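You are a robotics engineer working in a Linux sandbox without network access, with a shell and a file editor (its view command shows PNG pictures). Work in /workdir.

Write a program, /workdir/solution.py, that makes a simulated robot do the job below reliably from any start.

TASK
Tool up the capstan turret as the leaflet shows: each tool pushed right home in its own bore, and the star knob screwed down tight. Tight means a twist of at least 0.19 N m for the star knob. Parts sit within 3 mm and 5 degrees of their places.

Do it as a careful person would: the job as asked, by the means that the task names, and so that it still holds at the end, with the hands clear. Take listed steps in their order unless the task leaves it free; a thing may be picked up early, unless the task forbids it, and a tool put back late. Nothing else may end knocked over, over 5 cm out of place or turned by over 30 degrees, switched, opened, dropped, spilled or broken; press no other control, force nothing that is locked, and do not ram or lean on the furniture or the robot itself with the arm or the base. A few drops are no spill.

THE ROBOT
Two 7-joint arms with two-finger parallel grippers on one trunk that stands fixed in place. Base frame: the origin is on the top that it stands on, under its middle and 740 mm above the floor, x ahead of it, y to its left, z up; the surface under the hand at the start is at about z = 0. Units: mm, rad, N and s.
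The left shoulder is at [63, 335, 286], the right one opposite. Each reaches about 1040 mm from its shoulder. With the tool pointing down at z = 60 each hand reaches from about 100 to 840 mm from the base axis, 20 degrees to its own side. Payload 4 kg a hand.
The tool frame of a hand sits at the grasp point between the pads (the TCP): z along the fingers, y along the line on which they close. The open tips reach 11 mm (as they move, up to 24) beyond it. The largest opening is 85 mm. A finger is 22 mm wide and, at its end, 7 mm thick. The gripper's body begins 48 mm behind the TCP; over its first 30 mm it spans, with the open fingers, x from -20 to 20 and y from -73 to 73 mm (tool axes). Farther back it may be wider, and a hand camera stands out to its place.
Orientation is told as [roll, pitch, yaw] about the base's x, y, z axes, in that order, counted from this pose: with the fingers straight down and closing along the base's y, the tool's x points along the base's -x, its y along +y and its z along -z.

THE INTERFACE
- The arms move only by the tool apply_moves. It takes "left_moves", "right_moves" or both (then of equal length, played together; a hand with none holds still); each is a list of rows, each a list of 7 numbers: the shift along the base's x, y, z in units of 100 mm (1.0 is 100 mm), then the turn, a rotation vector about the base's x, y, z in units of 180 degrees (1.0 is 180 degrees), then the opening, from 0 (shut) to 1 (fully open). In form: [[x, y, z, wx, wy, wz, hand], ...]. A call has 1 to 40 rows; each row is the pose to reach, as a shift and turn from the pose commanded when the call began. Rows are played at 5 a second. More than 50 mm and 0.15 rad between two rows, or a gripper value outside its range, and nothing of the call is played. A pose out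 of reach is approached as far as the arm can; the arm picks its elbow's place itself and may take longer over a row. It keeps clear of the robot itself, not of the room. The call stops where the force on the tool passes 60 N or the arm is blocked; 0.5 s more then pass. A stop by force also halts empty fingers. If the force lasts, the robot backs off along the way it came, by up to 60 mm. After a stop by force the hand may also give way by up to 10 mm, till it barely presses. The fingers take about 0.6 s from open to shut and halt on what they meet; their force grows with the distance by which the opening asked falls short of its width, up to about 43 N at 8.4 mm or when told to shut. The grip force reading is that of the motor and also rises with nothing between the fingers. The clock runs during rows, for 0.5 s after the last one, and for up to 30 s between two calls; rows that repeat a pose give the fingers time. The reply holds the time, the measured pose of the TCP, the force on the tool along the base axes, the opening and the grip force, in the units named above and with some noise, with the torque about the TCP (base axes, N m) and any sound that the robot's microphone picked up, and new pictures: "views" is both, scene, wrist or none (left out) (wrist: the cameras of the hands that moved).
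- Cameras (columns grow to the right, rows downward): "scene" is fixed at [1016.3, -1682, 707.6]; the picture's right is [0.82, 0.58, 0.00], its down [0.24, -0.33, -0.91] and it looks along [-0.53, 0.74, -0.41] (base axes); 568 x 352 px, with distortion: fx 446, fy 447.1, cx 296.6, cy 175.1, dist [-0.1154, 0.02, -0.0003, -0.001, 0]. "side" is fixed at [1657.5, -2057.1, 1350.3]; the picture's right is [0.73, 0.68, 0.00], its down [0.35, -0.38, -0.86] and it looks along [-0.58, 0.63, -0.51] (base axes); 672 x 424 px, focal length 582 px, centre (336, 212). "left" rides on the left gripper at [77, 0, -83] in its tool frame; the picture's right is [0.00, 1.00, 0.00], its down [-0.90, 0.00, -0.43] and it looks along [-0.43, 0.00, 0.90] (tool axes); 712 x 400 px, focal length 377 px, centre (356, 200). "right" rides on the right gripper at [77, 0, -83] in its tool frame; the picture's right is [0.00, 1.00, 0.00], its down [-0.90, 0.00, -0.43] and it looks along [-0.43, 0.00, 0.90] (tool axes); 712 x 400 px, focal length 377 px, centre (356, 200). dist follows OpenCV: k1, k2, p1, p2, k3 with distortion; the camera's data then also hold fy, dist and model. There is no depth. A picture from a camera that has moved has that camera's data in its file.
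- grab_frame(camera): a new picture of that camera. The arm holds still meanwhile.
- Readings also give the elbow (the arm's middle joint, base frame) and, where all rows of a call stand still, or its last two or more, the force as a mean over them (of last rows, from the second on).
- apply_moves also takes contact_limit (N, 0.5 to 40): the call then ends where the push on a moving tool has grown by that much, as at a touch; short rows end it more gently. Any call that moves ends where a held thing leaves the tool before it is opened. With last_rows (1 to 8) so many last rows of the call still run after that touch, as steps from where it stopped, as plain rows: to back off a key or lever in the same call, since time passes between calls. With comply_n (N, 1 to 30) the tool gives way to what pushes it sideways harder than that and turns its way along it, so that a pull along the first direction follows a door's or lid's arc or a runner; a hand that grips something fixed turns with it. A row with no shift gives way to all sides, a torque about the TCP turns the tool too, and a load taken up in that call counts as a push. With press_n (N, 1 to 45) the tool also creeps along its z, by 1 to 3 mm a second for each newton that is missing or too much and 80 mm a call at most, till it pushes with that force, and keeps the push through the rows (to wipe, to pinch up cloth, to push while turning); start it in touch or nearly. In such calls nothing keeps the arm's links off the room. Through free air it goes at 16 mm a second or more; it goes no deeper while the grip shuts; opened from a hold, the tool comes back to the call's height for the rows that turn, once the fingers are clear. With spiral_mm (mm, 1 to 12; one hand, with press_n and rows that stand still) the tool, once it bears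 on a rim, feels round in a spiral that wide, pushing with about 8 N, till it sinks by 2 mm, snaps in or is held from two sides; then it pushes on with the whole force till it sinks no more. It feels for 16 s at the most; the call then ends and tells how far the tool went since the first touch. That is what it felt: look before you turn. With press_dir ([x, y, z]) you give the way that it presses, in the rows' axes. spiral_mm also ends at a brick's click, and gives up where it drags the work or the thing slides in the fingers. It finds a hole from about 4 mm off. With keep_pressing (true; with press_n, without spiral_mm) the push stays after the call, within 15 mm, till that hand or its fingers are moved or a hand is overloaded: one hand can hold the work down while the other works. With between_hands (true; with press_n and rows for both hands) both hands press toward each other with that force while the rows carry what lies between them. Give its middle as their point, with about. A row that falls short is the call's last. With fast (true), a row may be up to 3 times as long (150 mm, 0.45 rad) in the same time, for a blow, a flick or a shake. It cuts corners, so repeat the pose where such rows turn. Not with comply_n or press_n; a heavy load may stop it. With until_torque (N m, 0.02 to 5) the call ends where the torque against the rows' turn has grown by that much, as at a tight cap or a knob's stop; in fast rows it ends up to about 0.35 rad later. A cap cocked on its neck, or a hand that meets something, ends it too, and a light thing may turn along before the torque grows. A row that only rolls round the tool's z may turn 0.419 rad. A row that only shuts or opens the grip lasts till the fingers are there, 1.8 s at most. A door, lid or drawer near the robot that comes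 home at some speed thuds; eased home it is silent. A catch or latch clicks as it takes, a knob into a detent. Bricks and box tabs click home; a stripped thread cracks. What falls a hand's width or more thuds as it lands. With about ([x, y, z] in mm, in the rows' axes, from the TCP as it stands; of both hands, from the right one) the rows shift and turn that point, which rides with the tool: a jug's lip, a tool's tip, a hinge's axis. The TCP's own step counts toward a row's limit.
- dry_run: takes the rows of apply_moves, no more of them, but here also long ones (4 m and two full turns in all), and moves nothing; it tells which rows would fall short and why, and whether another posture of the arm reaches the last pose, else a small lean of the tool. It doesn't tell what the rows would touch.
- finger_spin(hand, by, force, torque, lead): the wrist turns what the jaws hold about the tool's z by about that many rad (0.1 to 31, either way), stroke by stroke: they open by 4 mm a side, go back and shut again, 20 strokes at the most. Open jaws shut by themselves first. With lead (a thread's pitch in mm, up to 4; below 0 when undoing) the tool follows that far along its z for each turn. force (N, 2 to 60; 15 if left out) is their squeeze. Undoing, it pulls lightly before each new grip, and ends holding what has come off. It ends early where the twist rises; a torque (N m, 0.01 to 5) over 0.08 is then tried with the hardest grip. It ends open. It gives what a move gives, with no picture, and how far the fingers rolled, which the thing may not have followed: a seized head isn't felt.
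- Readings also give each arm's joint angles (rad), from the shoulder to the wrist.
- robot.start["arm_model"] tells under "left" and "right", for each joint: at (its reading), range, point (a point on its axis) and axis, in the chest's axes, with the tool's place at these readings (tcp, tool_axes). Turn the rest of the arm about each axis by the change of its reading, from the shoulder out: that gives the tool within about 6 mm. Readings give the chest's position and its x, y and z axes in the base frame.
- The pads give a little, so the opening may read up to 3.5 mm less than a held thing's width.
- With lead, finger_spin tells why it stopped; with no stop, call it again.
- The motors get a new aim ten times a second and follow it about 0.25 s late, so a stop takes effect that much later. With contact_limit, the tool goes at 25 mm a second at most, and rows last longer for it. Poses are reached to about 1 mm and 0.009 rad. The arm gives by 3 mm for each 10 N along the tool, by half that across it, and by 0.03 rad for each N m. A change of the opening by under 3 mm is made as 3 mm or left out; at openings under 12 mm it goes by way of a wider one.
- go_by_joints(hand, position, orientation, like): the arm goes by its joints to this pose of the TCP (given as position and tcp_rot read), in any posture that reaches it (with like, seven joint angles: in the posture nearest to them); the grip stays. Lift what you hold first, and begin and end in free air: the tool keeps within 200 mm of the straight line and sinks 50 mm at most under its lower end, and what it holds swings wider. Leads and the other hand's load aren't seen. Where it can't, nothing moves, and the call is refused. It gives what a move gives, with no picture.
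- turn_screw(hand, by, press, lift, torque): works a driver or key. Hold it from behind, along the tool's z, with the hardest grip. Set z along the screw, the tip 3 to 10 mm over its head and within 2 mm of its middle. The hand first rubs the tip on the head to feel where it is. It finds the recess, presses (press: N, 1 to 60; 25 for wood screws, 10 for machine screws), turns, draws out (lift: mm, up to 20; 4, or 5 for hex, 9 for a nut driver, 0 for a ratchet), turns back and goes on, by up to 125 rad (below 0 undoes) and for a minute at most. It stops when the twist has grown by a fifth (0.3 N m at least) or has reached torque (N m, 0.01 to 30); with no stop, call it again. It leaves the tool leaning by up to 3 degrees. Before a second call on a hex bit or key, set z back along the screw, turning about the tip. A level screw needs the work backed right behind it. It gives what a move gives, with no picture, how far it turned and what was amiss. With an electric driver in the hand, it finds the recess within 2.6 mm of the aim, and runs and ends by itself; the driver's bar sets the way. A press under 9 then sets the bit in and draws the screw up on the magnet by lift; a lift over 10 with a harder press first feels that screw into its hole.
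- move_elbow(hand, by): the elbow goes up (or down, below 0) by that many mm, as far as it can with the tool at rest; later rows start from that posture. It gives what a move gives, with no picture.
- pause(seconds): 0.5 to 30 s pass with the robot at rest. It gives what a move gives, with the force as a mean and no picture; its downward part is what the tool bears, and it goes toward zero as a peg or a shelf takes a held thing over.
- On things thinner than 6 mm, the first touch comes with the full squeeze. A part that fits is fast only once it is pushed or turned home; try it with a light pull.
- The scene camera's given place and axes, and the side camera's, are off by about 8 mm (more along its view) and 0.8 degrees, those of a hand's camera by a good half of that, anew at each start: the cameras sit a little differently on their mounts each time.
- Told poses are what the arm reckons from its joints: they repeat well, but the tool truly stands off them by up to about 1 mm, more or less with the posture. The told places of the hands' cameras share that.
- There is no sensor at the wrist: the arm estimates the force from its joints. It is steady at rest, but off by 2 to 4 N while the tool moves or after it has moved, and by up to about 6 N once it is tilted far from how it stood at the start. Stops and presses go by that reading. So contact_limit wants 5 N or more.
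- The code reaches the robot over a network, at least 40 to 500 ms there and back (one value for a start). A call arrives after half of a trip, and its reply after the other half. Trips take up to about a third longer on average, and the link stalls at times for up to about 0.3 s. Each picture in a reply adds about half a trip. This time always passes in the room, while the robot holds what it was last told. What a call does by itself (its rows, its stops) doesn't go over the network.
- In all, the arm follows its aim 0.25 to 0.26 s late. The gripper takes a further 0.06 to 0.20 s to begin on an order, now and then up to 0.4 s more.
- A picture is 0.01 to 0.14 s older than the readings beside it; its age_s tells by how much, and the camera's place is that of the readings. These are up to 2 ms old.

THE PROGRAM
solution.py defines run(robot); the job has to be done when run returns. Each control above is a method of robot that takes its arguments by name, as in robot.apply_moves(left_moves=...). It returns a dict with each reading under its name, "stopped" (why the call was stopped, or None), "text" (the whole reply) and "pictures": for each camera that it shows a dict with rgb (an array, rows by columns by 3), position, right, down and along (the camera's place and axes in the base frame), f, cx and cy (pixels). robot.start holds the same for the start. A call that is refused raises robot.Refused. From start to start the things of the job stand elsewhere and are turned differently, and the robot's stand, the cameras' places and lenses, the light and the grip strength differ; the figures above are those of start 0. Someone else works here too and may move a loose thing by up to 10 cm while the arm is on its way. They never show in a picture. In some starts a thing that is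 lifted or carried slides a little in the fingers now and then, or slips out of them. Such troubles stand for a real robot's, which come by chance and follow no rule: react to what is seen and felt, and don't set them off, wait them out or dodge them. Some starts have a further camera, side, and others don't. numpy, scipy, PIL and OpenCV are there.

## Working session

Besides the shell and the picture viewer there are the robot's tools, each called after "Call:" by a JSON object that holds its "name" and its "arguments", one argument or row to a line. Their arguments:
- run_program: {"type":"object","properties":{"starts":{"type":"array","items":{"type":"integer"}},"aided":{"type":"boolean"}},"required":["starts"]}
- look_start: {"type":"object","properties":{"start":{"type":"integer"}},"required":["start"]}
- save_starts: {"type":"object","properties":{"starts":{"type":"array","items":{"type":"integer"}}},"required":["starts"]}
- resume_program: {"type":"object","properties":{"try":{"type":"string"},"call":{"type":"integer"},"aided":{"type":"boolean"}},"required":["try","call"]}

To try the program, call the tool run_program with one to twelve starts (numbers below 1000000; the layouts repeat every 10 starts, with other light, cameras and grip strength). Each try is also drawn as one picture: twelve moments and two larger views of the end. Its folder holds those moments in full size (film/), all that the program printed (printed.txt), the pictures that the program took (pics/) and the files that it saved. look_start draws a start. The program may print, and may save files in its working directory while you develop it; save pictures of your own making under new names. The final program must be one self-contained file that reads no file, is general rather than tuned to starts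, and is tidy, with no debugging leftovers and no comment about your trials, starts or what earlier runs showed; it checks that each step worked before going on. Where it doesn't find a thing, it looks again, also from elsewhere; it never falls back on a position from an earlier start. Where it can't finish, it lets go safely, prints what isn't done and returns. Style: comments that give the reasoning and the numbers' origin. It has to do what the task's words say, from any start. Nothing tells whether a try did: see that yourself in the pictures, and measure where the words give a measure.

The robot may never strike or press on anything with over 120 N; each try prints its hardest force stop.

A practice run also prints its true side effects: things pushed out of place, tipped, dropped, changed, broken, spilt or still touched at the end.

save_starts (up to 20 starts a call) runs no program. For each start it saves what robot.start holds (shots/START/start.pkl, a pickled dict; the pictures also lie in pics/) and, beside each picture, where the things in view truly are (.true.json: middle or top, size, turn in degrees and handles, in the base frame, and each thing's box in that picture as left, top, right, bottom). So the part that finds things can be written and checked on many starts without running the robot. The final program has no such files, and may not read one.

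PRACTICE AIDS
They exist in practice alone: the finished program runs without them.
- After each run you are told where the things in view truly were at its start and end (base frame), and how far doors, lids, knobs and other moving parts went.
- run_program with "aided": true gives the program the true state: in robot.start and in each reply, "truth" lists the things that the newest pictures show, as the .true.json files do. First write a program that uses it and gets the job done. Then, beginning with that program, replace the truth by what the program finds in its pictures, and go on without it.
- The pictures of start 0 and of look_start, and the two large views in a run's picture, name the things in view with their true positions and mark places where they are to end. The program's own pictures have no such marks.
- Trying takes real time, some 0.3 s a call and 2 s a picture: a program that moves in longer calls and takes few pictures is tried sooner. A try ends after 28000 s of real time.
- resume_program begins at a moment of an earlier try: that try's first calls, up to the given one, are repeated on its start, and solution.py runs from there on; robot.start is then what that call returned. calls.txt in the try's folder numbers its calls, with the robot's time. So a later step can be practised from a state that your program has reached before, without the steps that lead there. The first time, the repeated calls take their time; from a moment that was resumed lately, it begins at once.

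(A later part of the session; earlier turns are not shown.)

```bash
cd /workdir && ls && wc -l src/*.py && cat build.py && cat src/a_head.py src/b_kin.py src/c_world.py
```

```text
build.py
c1.py
cal1.py
cal2.py
dev_collect.py
dev_log.py
dev_x.py
dv.py
ed.py
ex1.py
ex2.py
ex3.py
ex4.py
ex5.py
ex6.py
lg.sh
lib0.py
m1.py
m2.py
mont.py
p1.py
p2.py
p3.py
p4.py
pics
pmont.py
runs
shots
solution.py
src
start0
t_kin.py
tmp
truth0.py
v1.py
v2.py
v3.py
v4.py
v5.py
v6.py
v7.py
v8.py
vis0.py
  151 src/a_head.py
   87 src/b_kin.py
  130 src/c_world.py
  157 src/d_hand.py
  151 src/e_camera.py
  318 src/f_vision.py
  296 src/g_scout.py
  176 src/h_plan.py
  148 src/i_hands.py
  320 src/j_job.py
 1934 total
import sys,glob
parts=[open(f).read() for f in sorted(glob.glob('/workdir/src/[a-z]_*.py'))]
extra=[open(f).read() for f in sys.argv[1:]]
open('/workdir/solution.py','w').write((''.join(parts)+'\n\n'.join(extra)).rstrip()+'\n')
"""Tool up the capstan turret: six tools into their bores, then the star knob.

Units are mm, rad and N, in the robot's base frame unless said otherwise.
"""
from collections import namedtuple
from functools import cached_property

import cv2
import numpy as np
from scipy.spatial.transform import Rotation

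X, Y, Z = np.eye(3)

# ------------------------------------------------------------------ the parts
# All sizes are measured on the parts in close, calibrated pictures.

TURRET, KNOB, BOARD, LEAFLET = "turret", "star knob", "board", "leaflet"

# The turret's frame: origin on the bench under the stud, x along the slide
# toward its brass plate.
HEX_FLAT, HEX_TOP = 50.0, 88.0  # half across the flats, and its height
HEX_EDGE = (49.7, 87.6)  # the same for the chamfered edge that shows in pictures
BORE_Z, STUD_R, STUD_TOP = 64.0, 6.0, 98.0
SLIDE = (-79.6, 129.2, 57.5, 25.0)  # from x, to x, half width, top
PLATE = (70.5, 125.9, 33.5, 29.5)
THREAD_PITCH = 2.0

# A tool is turned about one axis. s runs along it from the shoulder (the face
# that meets the turret) toward the working end; all have the same shank and,
# just behind the shoulder, a coloured band that stands a little proud.
SHANK_LENGTH, SHANK_R, BAND, BAND_PROUD = 28.0, 7.9, (3.0, 15.2), 0.4
Tool = namedtuple("Tool", "bore colour radius body nose")
# bore: its number on the turret, as the leaflet has it. body: where the plain
# cylinder ends. nose: the pieces beyond that, as (s from, r from, s to, r to).
KNURLER = "knurling head"
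TOOLS = {
    "stock stop": Tool(1, "red", 12.7, 40, [(40, 5.6, 54, 5.6), (54, 8.9, 62, 8.9)]),
    "countersink": Tool(2, "yellow", 13.5, 34, [(34, 4.7, 42, 4.7), (44, 10.5, 58, 1)]),
    "drill chuck": Tool(3, "blue", 16.5, 36, [(36, 15.7, 50, 6.7), (50, 2.7, 62, 1)]),
    "tap holder": Tool(4, "green", 14.5, 38, [(38, 9.3, 46, 9.3), (46, 3, 74, 3)]),
    KNURLER: Tool(5, "orange", 18.6, 31.7, []),
    "die holder": Tool(6, "white", 20.5, 30, [(30, 11.9, 34, 11.9)]),
}
# The knurler's two wheels sit at +-y of its frame; the leaflet shows them level.
WHEEL, WHEEL_OFFSET = (34.4, 7.0, 42.9, 7.0), 11.0

# The knob's frame: origin under its hub, z up, x through a hollow of the star.
KNOB_TOP, STAR_FOOT, HUB_R, STAR_FLATS = 26.0, 10.0, 12.0, 45.0
# The star's radius waves six times round. Its side bulges as half an ellipse
# (out, up) about its middle height; its flat top is a little smaller.
STAR_MEAN, STAR_WAVE, STAR_MIDDLE, STAR_SIDE, STAR_TOP_SHARE = 23.3, 1.7, 18.0, (3.7, 8.0), 0.88
STAR_R = STAR_MEAN + STAR_WAVE

BOARD_HALF, BOARD_TOP = (110.0, 140.0), 12.0
LEAFLET_HALF, LEAFLET_FOOT, LEAFLET_TOP, LEAFLET_LEAN = 210.0, 5.5, 265.0, 0.53


class Trouble(Exception):
    """A step did not work; the text says why."""


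# ------------------------------------------------------------------- geometry

def unit(v):
    v = np.asarray(v, float)
    return v / np.linalg.norm(v, axis=-1, keepdims=True)


def turn(vector):
    """Rotation matrices for rotation vectors of any leading shape."""
    vector = np.asarray(vector, float)
    flat = Rotation.from_rotvec(vector.reshape(-1, 3)).as_matrix()
    return flat.reshape(vector.shape[:-1] + (3, 3))


def about(axis, angle):
    """Rotation matrices about a unit axis, for angles of any shape."""
    k = np.cross(np.eye(3), axis)
    angle = np.asarray(angle, float)[..., None, None]
    return np.eye(3) + np.sin(angle) * k + (1 - np.cos(angle)) * (k @ k)


def heading(angle):
    """Level unit vectors at these angles from the x axis."""
    angle = np.asarray(angle, float)
    return np.stack([np.cos(angle), np.sin(angle), 0 * angle], -1)


def wrap(angle, period=2 * np.pi):
    return (angle + period / 2) % period - period / 2


def pose(position=(0, 0, 0), axes=np.eye(3)):
    """4 x 4 transforms from positions and axes (either may be a batch)."""
    position, axes = np.asarray(position, float), np.asarray(axes, float)
    shape = np.broadcast_shapes(position.shape[:-1], axes.shape[:-2])
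    t = np.zeros(shape + (4, 4))
    t[..., :3, :3], t[..., :3, 3], t[..., 3, 3] = axes, position, 1
    return t


def inverse(t):
    back = np.swapaxes(t[..., :3, :3], -1, -2)
    return pose(-(back @ t[..., :3, 3:])[..., 0], back)


def shifted(t, by):
    return pose(t[..., :3, 3] + by, t[..., :3, :3])


def nudged(t, by):
    """A frame shifted and turned a little along and about its own axes."""
    return t @ pose(by[:3], turn(by[3:]))


def grid(xs, ys, zs):
    return np.stack(np.meshgrid(xs, ys, zs), -1).reshape(-1, 3).astype(float)


def place(t, points):
    """Points (n x 3) given in the frames t, in the frame that t is given in."""
    return points @ np.swapaxes(t[..., :3, :3], -1, -2) + t[..., None, :3, 3]


def difference(a, b):
    """The shift and the rotation vector that lead from pose a to pose b."""
    spin = Rotation.from_matrix(b[:3, :3] @ a[:3, :3].T).as_rotvec()
    return b[:3, 3] - a[:3, 3], spin


def between(a, b, step, angle):
    """Poses on the straight way from a to b, no farther apart than given."""
    shift, spin = difference(a, b)
    n = int(max(np.linalg.norm(shift) / step, np.linalg.norm(spin) / angle)) + 1
    t = np.arange(1, n + 1)[:, None] / n
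    return pose(a[:3, 3] + t * shift, turn(t * spin) @ a[:3, :3])


def along(origin, axis):
    """The frame of a lying tool: x along its axis, y level."""
    side = unit(np.cross(Z, axis))
    return pose(origin, np.stack([unit(axis), side, np.cross(unit(axis), side)], -1))


def seat(turret, name):
    """The frame of this tool when it is home. The bores count clockwise, and
    bore 5 looks along the slide, toward the plate."""
    angle = (5 - TOOLS[name].bore) * np.pi / 3
    return turret @ pose(HEX_FLAT * heading(angle) + BORE_Z * Z, about(Z, angle))


# ----------------------------------------------------------------- kinematics

FINGERS_DOWN = np.diag([-1.0, 1.0, -1.0])  # the tool's axes at orientation zero
LENS = pose([77, 0, -83], np.stack([Y, -0.9023 * X - 0.4311 * Z, -0.4311 * X + 0.9023 * Z], -1))


class Kinematics:
    """One arm, from robot.start["arm_model"]: a ball shoulder, an elbow and a
    ball wrist, but for offsets of a few mm between the links."""

    SWIVELS = np.radians([0, -15, 15, -30, 30, -50, 50])  # 0: elbow straight up
    LIMIT_MARGIN = np.array([0.15, 0.15, 0.15, 0.04, 0.15, 0.08, 0.2])

    def __init__(self, model, chest):
        # Undo the readings: at all joints zero the arm stands straight up.
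        t, points, axes = pose(chest), [], []
        for point, axis, angle in zip(np.array(model["point"]), unit(model["axis"]), model["at"]):
            points.append(place(t, point[None])[0])
            axes.append(t[:3, :3] @ axis)
            back = about(axis, -angle)
            t = t @ pose(point - back @ point, back)
        tcp = t @ pose(model["tcp"], Rotation.from_matrix(np.transpose(model["tool_axes"])).as_matrix())
        side = unit(axes[1] * [1, 1, 0])
        self.axes = np.stack([np.cross(side, Z), side, Z], -1)
        self.signs = np.sign([a @ (side if i % 2 else Z) for i, a in enumerate(axes)])
        self.foot = points[0]
        self.links = np.diff(points + [tcp[:3, 3]], axis=0) @ self.axes
        self.tool = self.axes.T @ tcp[:3, :3]
        self.shoulder = np.array([*points[0][:2], points[1][2]])
        self.upper, self.fore, self.wrist = self.links[1:].reshape(3, 2, 3)[..., 2].sum(1)
        self.low, self.high = np.transpose(model["range"])

    def forward(self, q):
        """The tool's poses and the places of the seven joints."""
        axes, points = self.axes, [np.broadcast_to(self.foot, np.shape(q)[:-1] + (3,))]
        for i, angle in enumerate(np.moveaxis(q * self.signs, -1, 0)):
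            axes = axes @ about(Y if i % 2 else Z, angle)
            points.append(points[-1] + axes @ self.links[i])
        return pose(points[-1], axes @ self.tool), np.stack(points[:-1], -2)

    def _ideal(self, position, axes, swivel):
        """Closed-form angles of the arm without its offsets, and whether it reaches."""
        to_wrist = (position - self.wrist * axes[..., 2] - self.shoulder) @ self.axes
        reach, line = np.linalg.norm(to_wrist, axis=-1), unit(to_wrist)
        cos_elbow = (reach ** 2 - self.upper ** 2 - self.fore ** 2) / (2 * self.upper * self.fore)
        elbow = np.arccos(np.clip(cos_elbow, -1, 1))
        rise = np.arctan2(self.fore * np.sin(elbow), self.upper + self.fore * np.cos(elbow))[..., None]
        up = unit(Z - line * line[..., 2:])
        out = up * np.cos(swivel)[..., None] + np.cross(line, up) * np.sin(swivel)[..., None]
        upper, hinge = line * np.cos(rise) + out * np.sin(rise), np.cross(out, line)
        arm = np.stack([np.cross(hinge, upper), hinge, upper], -1)
        hand = np.swapaxes(arm @ about(Y, elbow), -1, -2) @ self.axes.T @ axes @ self.tool.T

        def euler(m):
            return [np.arctan2(m[..., 1, 2], m[..., 0, 2]), np.arccos(np.clip(m[..., 2, 2], -1, 1)),
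                    np.arctan2(m[..., 2, 1], -m[..., 2, 0])]

        angles = np.stack(euler(arm) + [elbow] + euler(hand), -1)
        # A ball joint has two solutions: take the one that twists its link least.
        for first, twist in ((0, 2), (4, 4)):
            other = angles[..., first:first + 3] * [1, -1, 1] + [np.pi, 0, np.pi]
            flip = np.abs(angles[..., twist, None]) > np.pi / 2
            angles[..., first:first + 3] = np.where(flip, wrap(other), angles[..., first:first + 3])
        return angles * self.signs, cos_elbow < 0.97  # not quite stretched

    def postures(self, poses):
        """For each pose and swivel: the joint angles, and a cost that grows
        toward the joints' ends and is infinite where the pose isn't reached."""
        wanted, axes = poses[..., None, :3, 3], poses[..., None, :3, :3]
        aim = wanted + np.zeros((len(self.SWIVELS), 3))
        for _ in range(3):  # aim off by what the offsets add
            q, reached = self._ideal(aim, axes, self.SWIVELS)
            miss = wanted - self.forward(q)[0][..., :3, 3]
            aim = aim + miss
        room = np.minimum(q - self.low, self.high - q) - self.LIMIT_MARGIN
        cost = (np.clip(1 - room / 0.35, 0, 1) ** 2).sum(-1) + self.SWIVELS ** 2
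        fine = reached & (room > 0).all(-1) & (np.linalg.norm(miss, axis=-1) < 6)
        return q, np.where(fine, cost, np.inf)

    def follow(self, paths):
        """As postures, for paths (..., steps, 4, 4) that are to be followed
        with one swivel and without a jump of any joint."""
        q, cost = self.postures(paths)
        jumps = (np.abs(np.diff(q, axis=-3)) > 1.3).any((-1, -3))
        return np.swapaxes(q, -2, -3), np.where(jumps, np.inf, cost.max(-2))


# ------------------------------------------------------------------ obstacles
# What stands still is made of boxes and rods, what moves of balls (x, y, z, r).

class Box:
    def __init__(self, frame, low, high):
        self.frame = frame @ pose((np.array(low) + high) / 2)
        self.half = (np.array(high, float) - low) / 2
        self.centre = self.frame[:3, 3]
        self.tall = self.centre[2] + np.abs(self.frame[2, :3]) @ self.half > 200

    def distance(self, points):
        d = np.abs((points - self.centre) @ self.frame[:3, :3]) - self.half
        return np.linalg.norm(np.maximum(d, 0), axis=-1) + np.minimum(d.max(-1), 0)


class Rod:
    def __init__(self, a, b, radius):
        self.centre, self.axis = np.add(a, b) / 2, unit(np.subtract(b, a))
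        self.half, self.radius = np.linalg.norm(np.subtract(b, a)) / 2, radius
        self.tall = max(a[2], b[2]) > 200

    def distance(self, points):
        v = points - self.centre
        s = v @ self.axis
        off = np.sqrt(np.maximum((v * v).sum(-1) - s * s, 0)) - self.radius
        end = np.abs(s) - self.half
        return np.hypot(np.maximum(off, 0), np.maximum(end, 0)) + np.minimum(np.maximum(off, end), 0)


def clearance(solids, frames, balls, enough=40.0):
    """For each frame, the least gap between the balls that ride with it and
    the solids. Gaps beyond `enough` aren't told apart."""
    points = place(frames, balls[:, :3])
    flat = points.reshape(-1, *points.shape[-2:])
    middle = flat.mean(1)
    extent = (np.linalg.norm(flat[0] - middle[0], axis=1) + balls[:, 3]).max()
    gap = np.full(len(flat), enough)
    for solid in solids:
        near = solid.distance(middle) < extent + enough
        if near.any():
            gap[near] = np.minimum(gap[near], (solid.distance(flat[near]) - balls[:, 3]).min(-1))
    return gap.reshape(points.shape[:-2])


def finger_tip(width):
    """How far the tips reach beyond the TCP: 11 mm open and 24 mm shut, on the
    arc of the fingers' 57 mm links."""
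    return 24 - 0.93 * (57 - np.sqrt(57 ** 2 - (width / 2 - 5) ** 2))


def hand_balls(width):
    """The hand at this opening, in its tool frame, as measured in pictures
    that the other hand took of it."""
    tip, balls = finger_tip(width), []
    for side in (-1, 1):
        # The pads are 22 x 38 mm and 7 mm thick; 8 mm up, their backs begin.
        for back, thick in ((1, 7), (5, 7), (10, 13), (17, 13), (24, 14), (31, 14), (38, 15)):
            balls += [(x, side * (width / 2 + y), tip - back, 1)
                      for x in (-10, -5, 0, 5, 10) for y in (1, thick - 1)]
        knuckle = np.array([width / 2 + 21, tip - 48])
        elbow = np.array([56 + 0.1 * width, -66 - 0.22 * width])
        for y, z in [*np.linspace(knuckle, elbow, 4), (width / 2 + 6, tip - 52)]:
            balls += [(x, side * y, z, 10) for x in (-8, 8)]
        balls += [(0, side * 22, -72, 22), (79, side * 9, -100, 20), (62, side * 25, -152, 24)]
    balls += [(0, 0, z, 40) for z in (-125, -160, -200, -240)]
    balls += [(-43, 0, -96, 20), (-43, 0, -112, 20), (52, 0, -117, 12)]
    return np.array(balls, float)


def profile(name):
    """All pieces of a tool as (s from, r from, s to, r to)."""
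    tool = TOOLS[name]
    wheels = [(32, 18, 46, 18)] if name == KNURLER else []
    return [(-SHANK_LENGTH, SHANK_R, 0, SHANK_R), (0, tool.radius, tool.body, tool.radius),
            *tool.nose, *wheels]


def part_solids(name, frame):
    if name == KNOB:
        return [Rod(*place(frame, np.outer(z, Z)), r)
                for z, r in (((0, STAR_FOOT), HUB_R), ((STAR_FOOT, KNOB_TOP), STAR_R))]
    return [Rod(*place(frame, np.outer((s0, s1), X)), max(r0, r1)) for s0, r0, s1, r1 in profile(name)]


def part_balls(name):
    """A carried part in its own frame: rings of points round its pieces."""
    ring = heading(np.arange(12) * np.pi / 6)
    if name == KNOB:
        points = [ring * r + z * Z for z, r in ((0, HUB_R), (STAR_FOOT, STAR_R), (KNOB_TOP, STAR_R))]
    else:
        points = [np.roll(ring, 1, axis=1) * r + s * X for s0, r0, s1, r1 in profile(name)
                  for s, r in np.linspace((s0, r0), (s1, r1), 3)]
    return np.pad(np.vstack(points), ((0, 0), (0, 1)))


def carried(balls, frame):
    """Balls of a part that sits at this frame in the hand, in the tool frame."""
    return np.column_stack([place(frame, balls[:, :3]), balls[:, 3]])


def turret_solids(turret):
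    corner = HEX_FLAT * np.tan(np.pi / 6)
    solids = [Box(turret @ pose(axes=about(Z, k * np.pi / 3)),
                  (-HEX_FLAT, -corner, 0), (HEX_FLAT, corner, HEX_TOP)) for k in range(3)]
    solids += [Box(turret, (x0, -half, 0), (x1, half, top)) for x0, x1, half, top in (SLIDE, PLATE)]
    return solids + [Rod(*place(turret, np.outer((HEX_TOP, STUD_TOP), Z)), STUD_R)]


def leaflet_solid(leaflet):
    """The leaflet's frame is at the middle of its foot, x toward the reader."""
    slant = LEAFLET_TOP / np.cos(LEAFLET_LEAN)
    return Box(leaflet @ pose(LEAFLET_FOOT * Z, about(Y, -LEAFLET_LEAN)),
               (-150, -LEAFLET_HALF, -50), (0, LEAFLET_HALF, slant))


BENCH = Box(pose(), (-2000, -2000, -500), (2000, 2000, 0))
# The robot's own camera mast, and all behind it that no link needs to go into.
TRUNK = [Rod((0, 0, 0), (0, 0, 75), 50), Box(pose(), (-115, -30, 70), (80, 30, 110)),
         Rod((-25, 0, 150), (-170, 0, 1000), 55), Box(pose(), (-600, -2000, 0), (-230, 2000, 2000))]
LINK_R = 48.0


def arm_balls(joints):
    """Balls along upper arm and forearm, from the places of the joints."""
    t = np.linspace(0, 1, 7)[:, None]
    links = [joints[..., a, None, :] * (1 - t) + joints[..., b, None, :] * t
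             for a, b in ((2, 3), (3, 5), (5, 6))]
    return np.concatenate(links, -2)
```

```bash
cd /workdir && cat src/d_hand.py src/e_camera.py
```

```text
# --------------------------------------------------------------------- motion

OPEN = 85.0


class Arm:
    """One arm with its hand: what it was told, what it reads, and its moves."""

    def __init__(self, robot, side):
        self.robot, self.side, self.reply = robot, side, robot.start
        self.model = Kinematics(robot.start["arm_model"][side], robot.start["chest position"])
        self.column = Rod(self.model.shoulder * [1, 1, 0], self.model.shoulder + 50 * Z, LINK_R)
        self.aim, self.opening = self.pose, min(self.width, OPEN)
        self.barred = []  # poses that have turned out not to be usable

    def reading(self, name):
        return np.array(self.reply[f"{self.side}_{name}"], float)

    @property
    def pose(self):
        spin = Rotation.from_euler("xyz", self.reading("tcp_rot")).as_matrix()
        return pose(self.reading("position"), spin @ FINGERS_DOWN)

    @property
    def joints(self):
        return self.reading("joint angles")

    @property
    def width(self):
        return float(self.reading("grip_width"))

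    def solids(self):
        """This arm as an obstacle to the other one."""
        tcp, joints = self.model.forward(self.joints)
        tip = place(tcp, 24 * Z[None])[0]
        return [self.column, Rod(joints[1], joints[3], LINK_R), Rod(joints[3], joints[5], LINK_R),
                Rod(joints[5], tip, 100)]

    def rows(self, poses):
        rows = []
        for t in poses:
            shift, spin = difference(self.aim, t)
            rows.append([*(shift / 100).tolist(), *(spin / np.pi).tolist(), float(self.opening / OPEN)])
        return rows

    def call(self, control, **arguments):
        """Use a control after which the arm's own command is not known."""
        self.reply = getattr(self.robot, control)(**arguments)
        self.aim = self.pose
        return self.reply

    def reaches(self, path):
        return "would fall short" not in self.robot.dry_run(**{self.side + "_moves": self.rows(path)})["text"]

    def move(self, goal, step=25.0, rest=0, **options):
        """Go straight to a pose, `step` mm to a row, and stay `rest` rows.
        Returns why the arm stopped early, if it did."""
        poses = list(between(self.aim, goal, step, min(0.12, step / 100))) + [goal] * rest
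        for first in range(0, len(poses), 40):
            part = poses[first:first + 40]
            self.call("apply_moves", **{self.side + "_moves": self.rows(part)}, **options)
            if self.reply["stopped"] or "press_n" in options:
                return self.reply["stopped"]
            self.aim = part[-1]
        return None

    def reach(self, goal, step=25.0):
        """A move through free air that has to arrive."""
        for _ in range(2):  # the command may be some mm off the reading after a touch
            stopped = self.move(goal, step)
            shift, spin = difference(self.pose, goal)
            if stopped:
                break
            if np.linalg.norm(shift) < 2.5 and np.linalg.norm(spin) < 0.03:
                return
            self.aim = self.pose
        raise Trouble(f"the hand did not get where it should ({stopped or 'out of reach'})")

    def settle(self, goal):
        """Reach a pose, then take out what the readings show to be left."""
        for _ in range(3):
            self.reach(goal)
            self.aim = self.pose
            shift, spin = difference(self.aim, goal)
            if np.linalg.norm(shift) < 0.3 and np.linalg.norm(spin) < 0.003:
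                break

    def grip(self, opening):
        self.opening = float(np.clip(opening, 0, OPEN))
        self.move(self.aim)

    def _gap(self, a, b, solids, balls):
        """The least gap along the straight way between two postures."""
        q = np.linspace(a, b, int(np.abs(b - a).max() / 0.06) + 2)
        tcp, joints = self.model.forward(q)
        links = min(solid.distance(arm_balls(joints)).min() for solid in solids) - LINK_R
        return min(links, clearance(solids + [self.column], tcp, balls).min())

    def route(self, goal, solids, balls):
        """Postures that lead to the goal, straight if that is clear, else over
        postures in the free space before the shoulder."""
        start = self.joints
        # The ends themselves may lie closer to things than the way should.
        need = min(25.0, *(self._gap(q, q, solids, balls) - 6 for q in (start, goal)))
        if self._gap(start, goal, solids, balls) >= need:
            return [goal]
        for share in (0.35, 0.7, 1.0):
            # Joints 2 to 6 of a hand that hangs 400 mm out and 330 mm up.
            raised = np.array([0, 0.27, 0, 1.5, 0, 1.37, 0]) * self.model.signs
            blend = np.array([0, 1, 1, 1, 1, 1, 0]) * share
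            a, b = (q + blend * (raised - q) for q in (start, goal))
            for way in ([(a + b) / 2], [a, b]):
                way = [start, *way, goal]
                if all(self._gap(p, q, solids, balls) >= need for p, q in zip(way, way[1:])):
                    return way[1:]
        return None

    def travel(self, posture, goal, solids, balls):
        """Go to the pose `goal` in this posture, in short legs that keep the arm
        close to the way that was checked. False where there is no way."""
        route, way = self.route(posture, solids, balls), [self.joints]
        for q in route or []:
            legs = int(np.abs((q - way[-1]) / [0.8, 0.5, 0.8, 0.8, 1.0, 1.0, 3.2]).max()) + 1
            way += list(np.linspace(way[-1], q, legs + 1)[1:])
        for q in way[1:]:
            t = goal if q is way[-1] else self.model.forward(q)[0]
            angles = Rotation.from_matrix(t[:3, :3] @ FINGERS_DOWN).as_euler("xyz")
            try:
                self.call("go_by_joints", hand=self.side, position=t[:3, 3].tolist(),
                          orientation=angles.tolist(), like=q.tolist())
            except self.robot.Refused:  # the robot is warier of itself than this model
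                return False
            if self.reply["stopped"]:
                raise Trouble(f"the arm stopped on its way ({self.reply['stopped']})")
        return route is not None

    def rate(self, paths, solids, balls, need):
        """For paths of poses (n, steps, 4, 4): a cost, infinite where the arm
        can't follow or comes within `need` mm of a solid, and the first posture."""
        q, cost = self.model.follow(paths)
        for barred in self.barred:
            shift, axes = np.moveaxis(paths[:, 0, :3, 3] - barred[:3, 3], -1, 0), paths[:, 0, :3, :3]
            cost[(np.linalg.norm(shift, axis=0) < 25) & (np.linalg.norm(axes - barred[:3, :3], axis=(1, 2)) < 0.2)] = np.inf
        tall = [solid for solid in solids if solid.tall]
        some = np.flatnonzero(np.isfinite(cost).any(1))
        if len(some):
            gap = clearance(solids + [self.column], paths[some], balls).min(1)
            cost[some] += np.where(gap >= need, 12 / (np.maximum(gap, need) + 4), np.inf)[:, None]
        fine = np.isfinite(cost)
        if fine.any():
            links = arm_balls(self.model.forward(q[fine][:, [0, -1]])[1])
            gap = np.min([solid.distance(links).min((-1, -2)) for solid in tall], 0) - LINK_R
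            cost[fine] += np.where(gap > 10, 12 / np.maximum(gap, 10), np.inf)
        best = np.arange(len(cost)), cost.argmin(1)
        return cost[best], q[best][:, 0]


# ------------------------------------------------------------------- pictures

class Camera:
    """The hand's camera. It sits some mm off its told place, anew at each
    start; `mount` is that shift and turn, in the camera's own axes."""

    def __init__(self, data):
        self.f, self.centre = data["f"], np.array([data["cx"], data["cy"]]) - 0.5
        self.size = np.array(data["rgb"].shape[1::-1])
        self.mount = np.zeros(6)
        self.cast = self.level = None  # the bench's hue and brightness, as last seen

    def pixels(self, local):
        return local[..., :2] / np.maximum(local[..., 2:], 1) * self.f + self.centre

    def shows(self, pixels, border=4):
        """Inside the picture, and not where the open fingers reach into its lowest part."""
        u, v = np.moveaxis(pixels / self.size, -1, 0)
        inside = ((pixels > border) & (pixels < self.size - border)).all(-1)
        return inside & ((v < 0.63) | (np.abs(u - 0.5) < 0.1))


def soft(x):
    return 0.5 + 0.5 * np.tanh(x)


# Hues as (log red/green, log blue/green), counted from the bench's hue, which
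# takes out the colour cast: the middle and the spread of each.
HUES = {"bench": (0, -0.01, 0.05), "grey": (0.15, 0.05, 0.06), "wood": (0.33, -0.19, 0.07),
        "red": (1.1, 0, 0.25), "yellow": (0.33, -1.1, 0.22), "blue": (-0.2, 0.58, 0.17),
        "green": (-0.5, -0.4, 0.15), "orange": (0.8, -0.75, 0.17)}


class Picture:
    def __init__(self, data, camera, screens):
        self.camera, self.rgb = camera, data["rgb"]
        self.told = pose(data["position"], turn(Rotation.from_matrix(
            np.transpose([data["right"], data["down"], data["along"]])).as_rotvec()))
        rgb = cv2.GaussianBlur(self.rgb.astype(np.float32), (0, 0), 0.9)
        log = np.log(rgb + 12)  # the offset keeps the grain of black things from showing as hue
        hue, bright = log[..., [0, 2]] - log[..., 1:2], rgb.mean(-1)
        if camera.cast is None:  # the bench is the greenest large thing in an overview
            camera.cast = np.median(hue[hue[..., 0] < np.percentile(hue[..., 0], 15)], axis=0)
        for _ in range(2):
            bench = np.linalg.norm(hue - camera.cast, axis=-1) < 0.07
            if bench.mean() > 0.04 or camera.level is None:
                camera.cast, camera.level = np.median(hue[bench], axis=0), np.median(bright[bench])
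        odds = {name: 1 / (1 + (np.linalg.norm(hue - camera.cast - (u, v), axis=-1) / spread) ** 2) ** 3
                for name, (u, v, spread) in HUES.items()}
        total, bright = sum(odds.values()), bright / camera.level
        kinds = {name: np.float32(value / total) for name, value in odds.items()}
        grey = np.maximum(kinds["grey"], soft((0.35 - bright) / 0.08))  # black has no hue
        self.kinds = kinds | {
            "grey": grey, "ground": np.minimum(kinds["bench"] + kinds["wood"], 1 - grey), "wood": kinds["wood"] * soft((bright - 0.85) / 0.15),
            "white": grey * soft((bright - 1.15) / 0.2), "dark": grey * soft((1.0 - bright) / 0.25),
            "light": grey * soft((bright - 0.7) / 0.2), "plain": kinds["grey"] + kinds["wood"]}
        # For edges, hue counts double: steel on the bench hardly differs in brightness.
        self.tone = (2 * rgb - rgb.mean(-1, keepdims=True)) / np.float32(camera.level)
        self.open = np.ones(camera.size[::-1] // 8 + 1, bool)
        self.screen(screens)

    def screen(self, solids):
        """Leave out, in blocks of 8 pixels, where these tall things hide the bench."""
        v, u = np.indices(self.open.shape) * 8 + 3.5
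        rays = np.dstack([(np.dstack([u, v]) - self.camera.centre) / self.camera.f, u * 0 + 1])
        frame = self.frame()
        rays = rays @ frame[:3, :3].T
        ground = frame[:3, 3] + rays * frame[2, 3] / np.maximum(-rays[..., 2:], 0.1)
        self.open &= in_sight(frame[:3, 3], ground, solids, np.arange(10, 500, 30))

    def shows(self, pixels):
        u, v = np.moveaxis(np.clip(pixels, 0, self.camera.size - 1).astype(int), -1, 0)
        return self.camera.shows(pixels) & self.open[v // 8, u // 8]

    def frame(self, mount=None):
        return nudged(self.told, self.camera.mount if mount is None else mount)

    def pixels(self, points, mount=None):
        frame = self.frame(mount)
        return self.camera.pixels((points - frame[:3, 3]) @ frame[:3, :3])

    def sample(self, kind, points):
        """How much each point looks like this kind of surface, and whether it is in view."""
        pixels = self.pixels(points)
        u, v = np.moveaxis(np.clip(np.rint(pixels), 0, self.camera.size - 1).astype(int), -1, 0)
        return self.kinds[kind][v, u], self.shows(pixels)

    @cached_property
    def edge_maps(self):
        """For 12 directions of the normal, how clear an edge lies near each pixel (0 to 1)."""
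        across, down = (cv2.Sobel(self.tone, cv2.CV_32F, *order, scale=1 / 8) for order in ((1, 0), (0, 1)))
        xx, xy, yy = ((a * b).sum(-1) for a, b in ((across, across), (across, down), (down, down)))
        faint, maps = (0.06 * (np.linalg.norm(self.tone, axis=-1) + 0.5)) ** 2, []
        for c, s, _ in heading(np.arange(12) * np.pi / 12).astype(np.float32):
            square = np.maximum(c * c * xx + 2 * c * s * xy + s * s * yy, 0)
            square = np.maximum(4 * square - 3 * (xx + yy), 0)  # nothing beyond 30 degrees off
            maps.append(cv2.GaussianBlur(square / (square + faint), (0, 0), 1.0))
        return np.stack(maps)

    def edginess(self, pixels, normals):
        u, v = np.moveaxis(np.clip(np.rint(pixels), 0, self.camera.size - 1).astype(int), -1, 0)
        direction = np.rint(np.arctan2(normals[:, 1], normals[:, 0]) * 12 / np.pi).astype(int) % 12
        return self.edge_maps[direction, v, u]

    def edges(self, pixels, normals, reach):
        """How far along each normal the likeliest edge lies, and how clear it is (0 to 1)."""
        t = np.arange(-reach - 1.5, reach + 1.6, 0.25)
        line = 0
        for aside in (-1.5, 0, 1.5):  # three lines side by side, against the grain
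            at = np.float32((pixels + aside * normals[:, ::-1] * [1, -1])[:, None]
                            + t[:, None] * normals[:, None])
            line = line + cv2.remap(self.tone, at[..., 0], at[..., 1], cv2.INTER_CUBIC,
                                    borderMode=cv2.BORDER_REPLICATE) / 3
        slope = np.linalg.norm(line[:, 4:] - line[:, :-4], axis=-1)
        before, at, after, t = slope[:, :-4], slope[:, 2:-2], slope[:, 4:], t[4:-4]
        clear = at ** 2 / (at ** 2 + (0.06 * (np.linalg.norm(line[:, 4:-4], axis=-1) + 0.5)) ** 2)
        clear *= (at >= slope[:, 1:-3]) & (at >= slope[:, 3:-1])
        best = np.arange(len(at)), np.argmax(clear * at ** 0.3 * np.exp(-0.5 * (t / reach) ** 2), 1)
        peak = (before - after)[best] / np.minimum((before - 2 * at + after)[best], -1e-6)
        return t[best[1]] + np.clip(peak, -1, 1) / 4, clear[best]


def in_sight(eyes, points, solids, steps=(25, 45, 70, 100, 140, 180, 230, 280)):
    """Whether the lines from the points to the eyes pass all the solids."""
    way = eyes - points
    length = np.linalg.norm(way, axis=-1, keepdims=True)
    free = np.ones(way.shape[:-1], bool)
    for step in steps:
        on_line = points + way * np.minimum(step / length, 1)
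        for solid in solids:
            free &= solid.distance(on_line) > -0.1
    return free


def vantages(camera, target, distance):
    """Hand poses that have the target well in the picture, from all sides."""
    ring = heading(np.arange(8) * np.pi / 4)
    sides = unit(np.vstack([Z, Z + 0.27 * ring, Z + 0.58 * ring, Z + ring]))
    leans = turn(0.35 * np.array([0 * X, X, -X, Y, -Y]))
    axes = (about(Z, np.arange(12) * np.pi / 6)[:, None] @ FINGERS_DOWN @ leans).reshape(-1, 3, 3)
    hands = pose(target + distance * sides[:, None] - axes @ LENS[:3, 3], axes).reshape(-1, 4, 4)
    u, v = (camera.pixels(place(inverse(hands @ LENS), target[None])[:, 0]) / camera.size).T
    return hands[(np.abs(u - 0.5) < 0.3) & (np.abs(v - 0.36) < 0.11)]


def lookouts():
    """Hand poses for an overview, higher than the leaflet."""
    spots = grid([200, 330, 460], np.arange(-950, 1, 135), 330)[:, None]
    return pose(spots, about(Z, np.arange(8) * np.pi / 4) @ FINGERS_DOWN).reshape(-1, 4, 4)
```

```bash
cd /workdir && cat src/h_plan.py
```

```text
# ------------------------------------------------------------------- planning
# A grasp is the frame of the held thing in the hand's tool frame.

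HOVER = 85.0  # lifts what is held over the clutter
SLACK = 10.0  # how much wider than a thing the fingers are as they come and go
READY = 20.0  # the shank's end waits this far from the turret, where the camera sees past its edge
FORK = 76.0  # the fingers' opening for hauling the turret

Plan = namedtuple("Plan", "grasp path posture goal")


def width_of(name):
    return STAR_FLATS + 1 if name == KNOB else 2 * TOOLS[name].radius


def working_balls(name):
    """The hand, both shut on this thing and as far open as it gets beside it."""
    shut, wide = hand_balls(width_of(name)), hand_balls(width_of(name) + SLACK)
    return np.vstack([wide, shut[shut[:, 2] > finger_tip(width_of(name)) - 6]])


def leaning(hands):
    return np.arccos(np.clip(-hands[..., 2, 2], -1, 1))


def grasps(name, frame, anyhow=False):
    """Ways to hold a thing that is at this frame, with their costs. The hand may
    tip about the line on which it closes; the pads hold all the same. anyhow:
    also those that will only do to bring a tool out of a corner."""
    if name in TOOLS:
        # The pads must stay 9 mm clear of the shoulder, for the fingers' links
        # to pass the turret. The camera has to be on the shank's side to watch it.
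        places = [s for s in (20, 25, 30) if s <= TOOLS[name].body - 8]
        options = (places, (7, 10, 13, 16), np.arange(-48, 49, 8), np.arange(-24, 25, 12), [0])
        if anyhow:
            options = ([4, 12, *places], (3.5, 7, 10), np.arange(-48, 49, 12), np.arange(-27, 28, 9), (0, 180))
        s, depth, pitch, roll, yaw = (v.ravel() for v in np.meshgrid(*options))
        base = along(frame[:3, 3], frame[:3, 0]) @ pose(np.outer(s, X), about(X, np.radians(roll)))
        costs = np.abs(s - 20) / 10 + ((16 - depth) / 7) ** 2 + (roll / 24) ** 2 + yaw / 180
    else:
        options = ((8, 12), np.arange(-48, 49, 8), np.arange(0, 360, 30))
        depth, pitch, yaw = (v.ravel() for v in np.meshgrid(*options))
        base = frame @ pose(STAR_MIDDLE * Z, about(Z, np.radians(yaw)))
        # Across the knob's flats each pad lies on two lobes; across its tips on one.
        costs, yaw = (depth.max() - depth) / 3 + 3 * (yaw % 60 == 0), 0 * yaw
    axes = about(Y, np.radians(pitch)) @ about(Z, np.radians(yaw)) @ FINGERS_DOWN
    hands = base @ pose(axes=axes) @ pose(np.outer(depth - finger_tip(width_of(name)), Z))
    return inverse(hands) @ frame, costs + (pitch / 25) ** 2


def descents(hands):
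    """Paths from above down to these poses, along the plane of the pads."""
    across = hands[..., :3, 1]
    up = unit(Z - across * across[..., 2:])
    return np.stack([shifted(hands, up * height) for height in (HOVER, 40, 15, 0)], -3)


def insertions(hands, seats):
    """Down before the bore, in along it, and up again."""
    back = seats[..., :3, 0] * (SHANK_LENGTH + READY)
    halfway = shifted(hands, back / 2)[..., None, :, :]
    return np.concatenate([descents(shifted(hands, back)), halfway, descents(hands)[..., ::-1, :, :]], -3)


def screwings(hands, _):
    """Down onto the stud, with room for the strokes of the wrist to either side."""
    strokes = hands[..., None, :, :] @ pose(axes=about(Z, np.array([-0.5, -1, 0, 0.5, 1])))
    paths = np.concatenate([descents(hands), strokes], -3)
    return np.where(leaning(hands)[..., None, None, None] < 0.06, paths, pose(1e4 * Z))


def set_downs(hands, _):
    return descents(hands)


# Where a held thing may go: its frames there, their costs, and paths(hands, frames).
Goals = namedtuple("Goals", "frames costs paths")


def rolled(name, frames, costs, paths):
    """Goals for a tool at these frames. A round one may have rolled any way; the
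    knurler's wheels are best level at once, else it is turned in its bore later."""
    rolls = np.radians(np.arange(0, 360, 12) if name == KNURLER else np.arange(-48, 49, 12))
    off = np.abs(wrap(rolls, np.pi)) * (name == KNURLER)
    frames = frames[:, None] @ pose(axes=about(X, rolls))
    return Goals(frames.reshape(-1, 4, 4), np.add.outer(costs, 4 * (off > 0.01) + 3 * off).ravel(), paths)


def bore_goals(turret, name):
    return rolled(name, seat(turret, name)[None], [0], insertions)


def rest_goals(arm, name, spots, costs, solids):
    """Ways to lie at these spots, such that the plainest grasp can take it again."""
    frames = pose(spots[:, None], about(Z, np.arange(12) * np.pi / 6)).reshape(-1, 4, 4)
    held, plain = grasps(name, pose())
    paths = descents(shifted(frames, 8 * Z) @ inverse(held[plain.argmin()]))
    costs = np.repeat(costs, 12) + arm.rate(paths, solids, working_balls(name), 0)[0]
    best = np.argsort(costs)[:min(np.isfinite(costs).sum(), 36)]
    if name == KNOB:
        return Goals(frames[best], costs[best], set_downs)
    return rolled(name, frames[best], costs[best], set_downs)


def stud_goals(turret):
    spins = np.arange(12) * np.pi / 6
    return Goals(turret @ pose(HEX_TOP * Z, about(Z, spins)), 0 * spins, screwings)


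def pair(arm, name, held, costs, goals, solids):
    """The best of these grasps for bringing a thing to one of the goals, as
    the plan at that goal. None if there is none."""
    hands = goals.frames @ inverse(held)[:, None]
    # A rolled hand dips one finger, which is worse than a tipped one.
    rough = costs[:, None] + goals.costs + leaning(hands) ** 2 + (hands[..., 2, 1] / 0.4) ** 2
    rough[(leaning(hands) > 1.25) | (np.abs(hands[..., 2, 1]) > 0.5)] = np.inf
    order = np.argsort(rough, axis=None)[:min(np.isfinite(rough).sum(), 3000)]
    for first in range(0, len(order), 150):
        i, j = np.unravel_index(order[first:first + 150], rough.shape)
        paths = goals.paths(hands[i, j], goals.frames[j])
        cost, q = arm.rate(paths, solids, working_balls(name), 2)
        k = np.argmin(cost + rough[i, j])
        if np.isfinite(cost[k]):
            return Plan(held[i[k]], paths[k], q[k], goals.frames[j[k]])
    return None


def plan_pick(arm, name, frame, goals, solids):
    """How to pick a part up so that it can be brought to one of the goals."""
    held, costs = grasps(name, frame, anyhow=goals.paths is set_downs)
    paths = descents(frame @ inverse(held))
    cost, q = arm.rate(paths, solids, working_balls(name), 1.5)
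    some = np.argsort(cost + costs)[:min(np.isfinite(cost).sum(), 400)]
    found = pair(arm, name, held[some], (cost + costs)[some], goals, solids)
    if found is None:
        return None
    k = np.abs(held - found.grasp).sum((1, 2)).argmin()
    return Plan(held[k], paths[k], q[k], found.goal)


def plan_shove(arm, name, start, end, solids):
    """How to take hold of a thing, move it straight to `end` and leave it there."""
    held, costs = grasps(name, start)
    if name == KNOB:  # only its flats pass on a twist
        held, costs = held[costs < 3], costs[costs < 3]
    way = between(start, end, 40, 0.2) @ inverse(held)[:, None]
    paths = np.concatenate([descents(start @ inverse(held)), way, descents(way[:, -1])[:, -2::-1]], 1)
    cost, q = arm.rate(paths, solids, working_balls(name), 1.5)
    k = np.argmin(cost + costs)
    return Plan(held[k], paths[k], q[k], end) if np.isfinite(cost[k]) else None


def plan_haul(arm, turret, shift, solids):
    """How to move the turret with the open fingers as a fork behind a corner of its
    hexagon. The pads alone would slide off it; so far apart, they also keep it from turning."""
    corners = [turret @ pose(axes=about(Z, (k + 0.5) * np.pi / 3)) for k in range(6)]
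    corner = max(corners, key=lambda frame: frame[:3, 0] @ shift)
    touch = np.array([(FORK / 2 * np.sin(np.pi / 6) - HEX_FLAT) / np.cos(np.pi / 6), 0, HEX_TOP])
    pitch, yaw = (v.ravel() for v in np.meshgrid(np.radians(np.arange(8, 49, 4)), (0, np.pi)))
    # The pads' edges, 11 mm off their middle, meet the hexagon's rim 16 mm above their tips.
    hands = corner @ pose(touch, about(Y, pitch)) @ pose([-11, 0, finger_tip(FORK) - 16], about(Z, yaw) @ FINGERS_DOWN)
    # The arm gives by about 14 mm under the load.
    first, last = shifted(hands, -6 * corner[:3, 0]), shifted(hands, shift + 14 * unit(shift))
    paths = np.concatenate([descents(first), last[:, None], descents(shifted(first, shift))[:, ::-1]], 1)
    cost, q = arm.rate(paths, solids, hand_balls(FORK), 3)
    k = np.argmin(cost + 2 * pitch)
    return Plan(inverse(hands[k]) @ turret, paths[k], q[k], shifted(turret, shift)) if np.isfinite(cost[k]) else None


def accessible(arm, name, turret, solids):
    """Whether the hand gets this part to its place, when tipped 24 degrees at most."""
    goals = bore_goals(turret, name) if name in TOOLS else stud_goals(turret)
    held, costs = grasps(name, seat(turret, name) if name in TOOLS else goals.frames[0])
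    return pair(arm, name, held[costs < 1], costs[costs < 1], goals, solids) is not None
```

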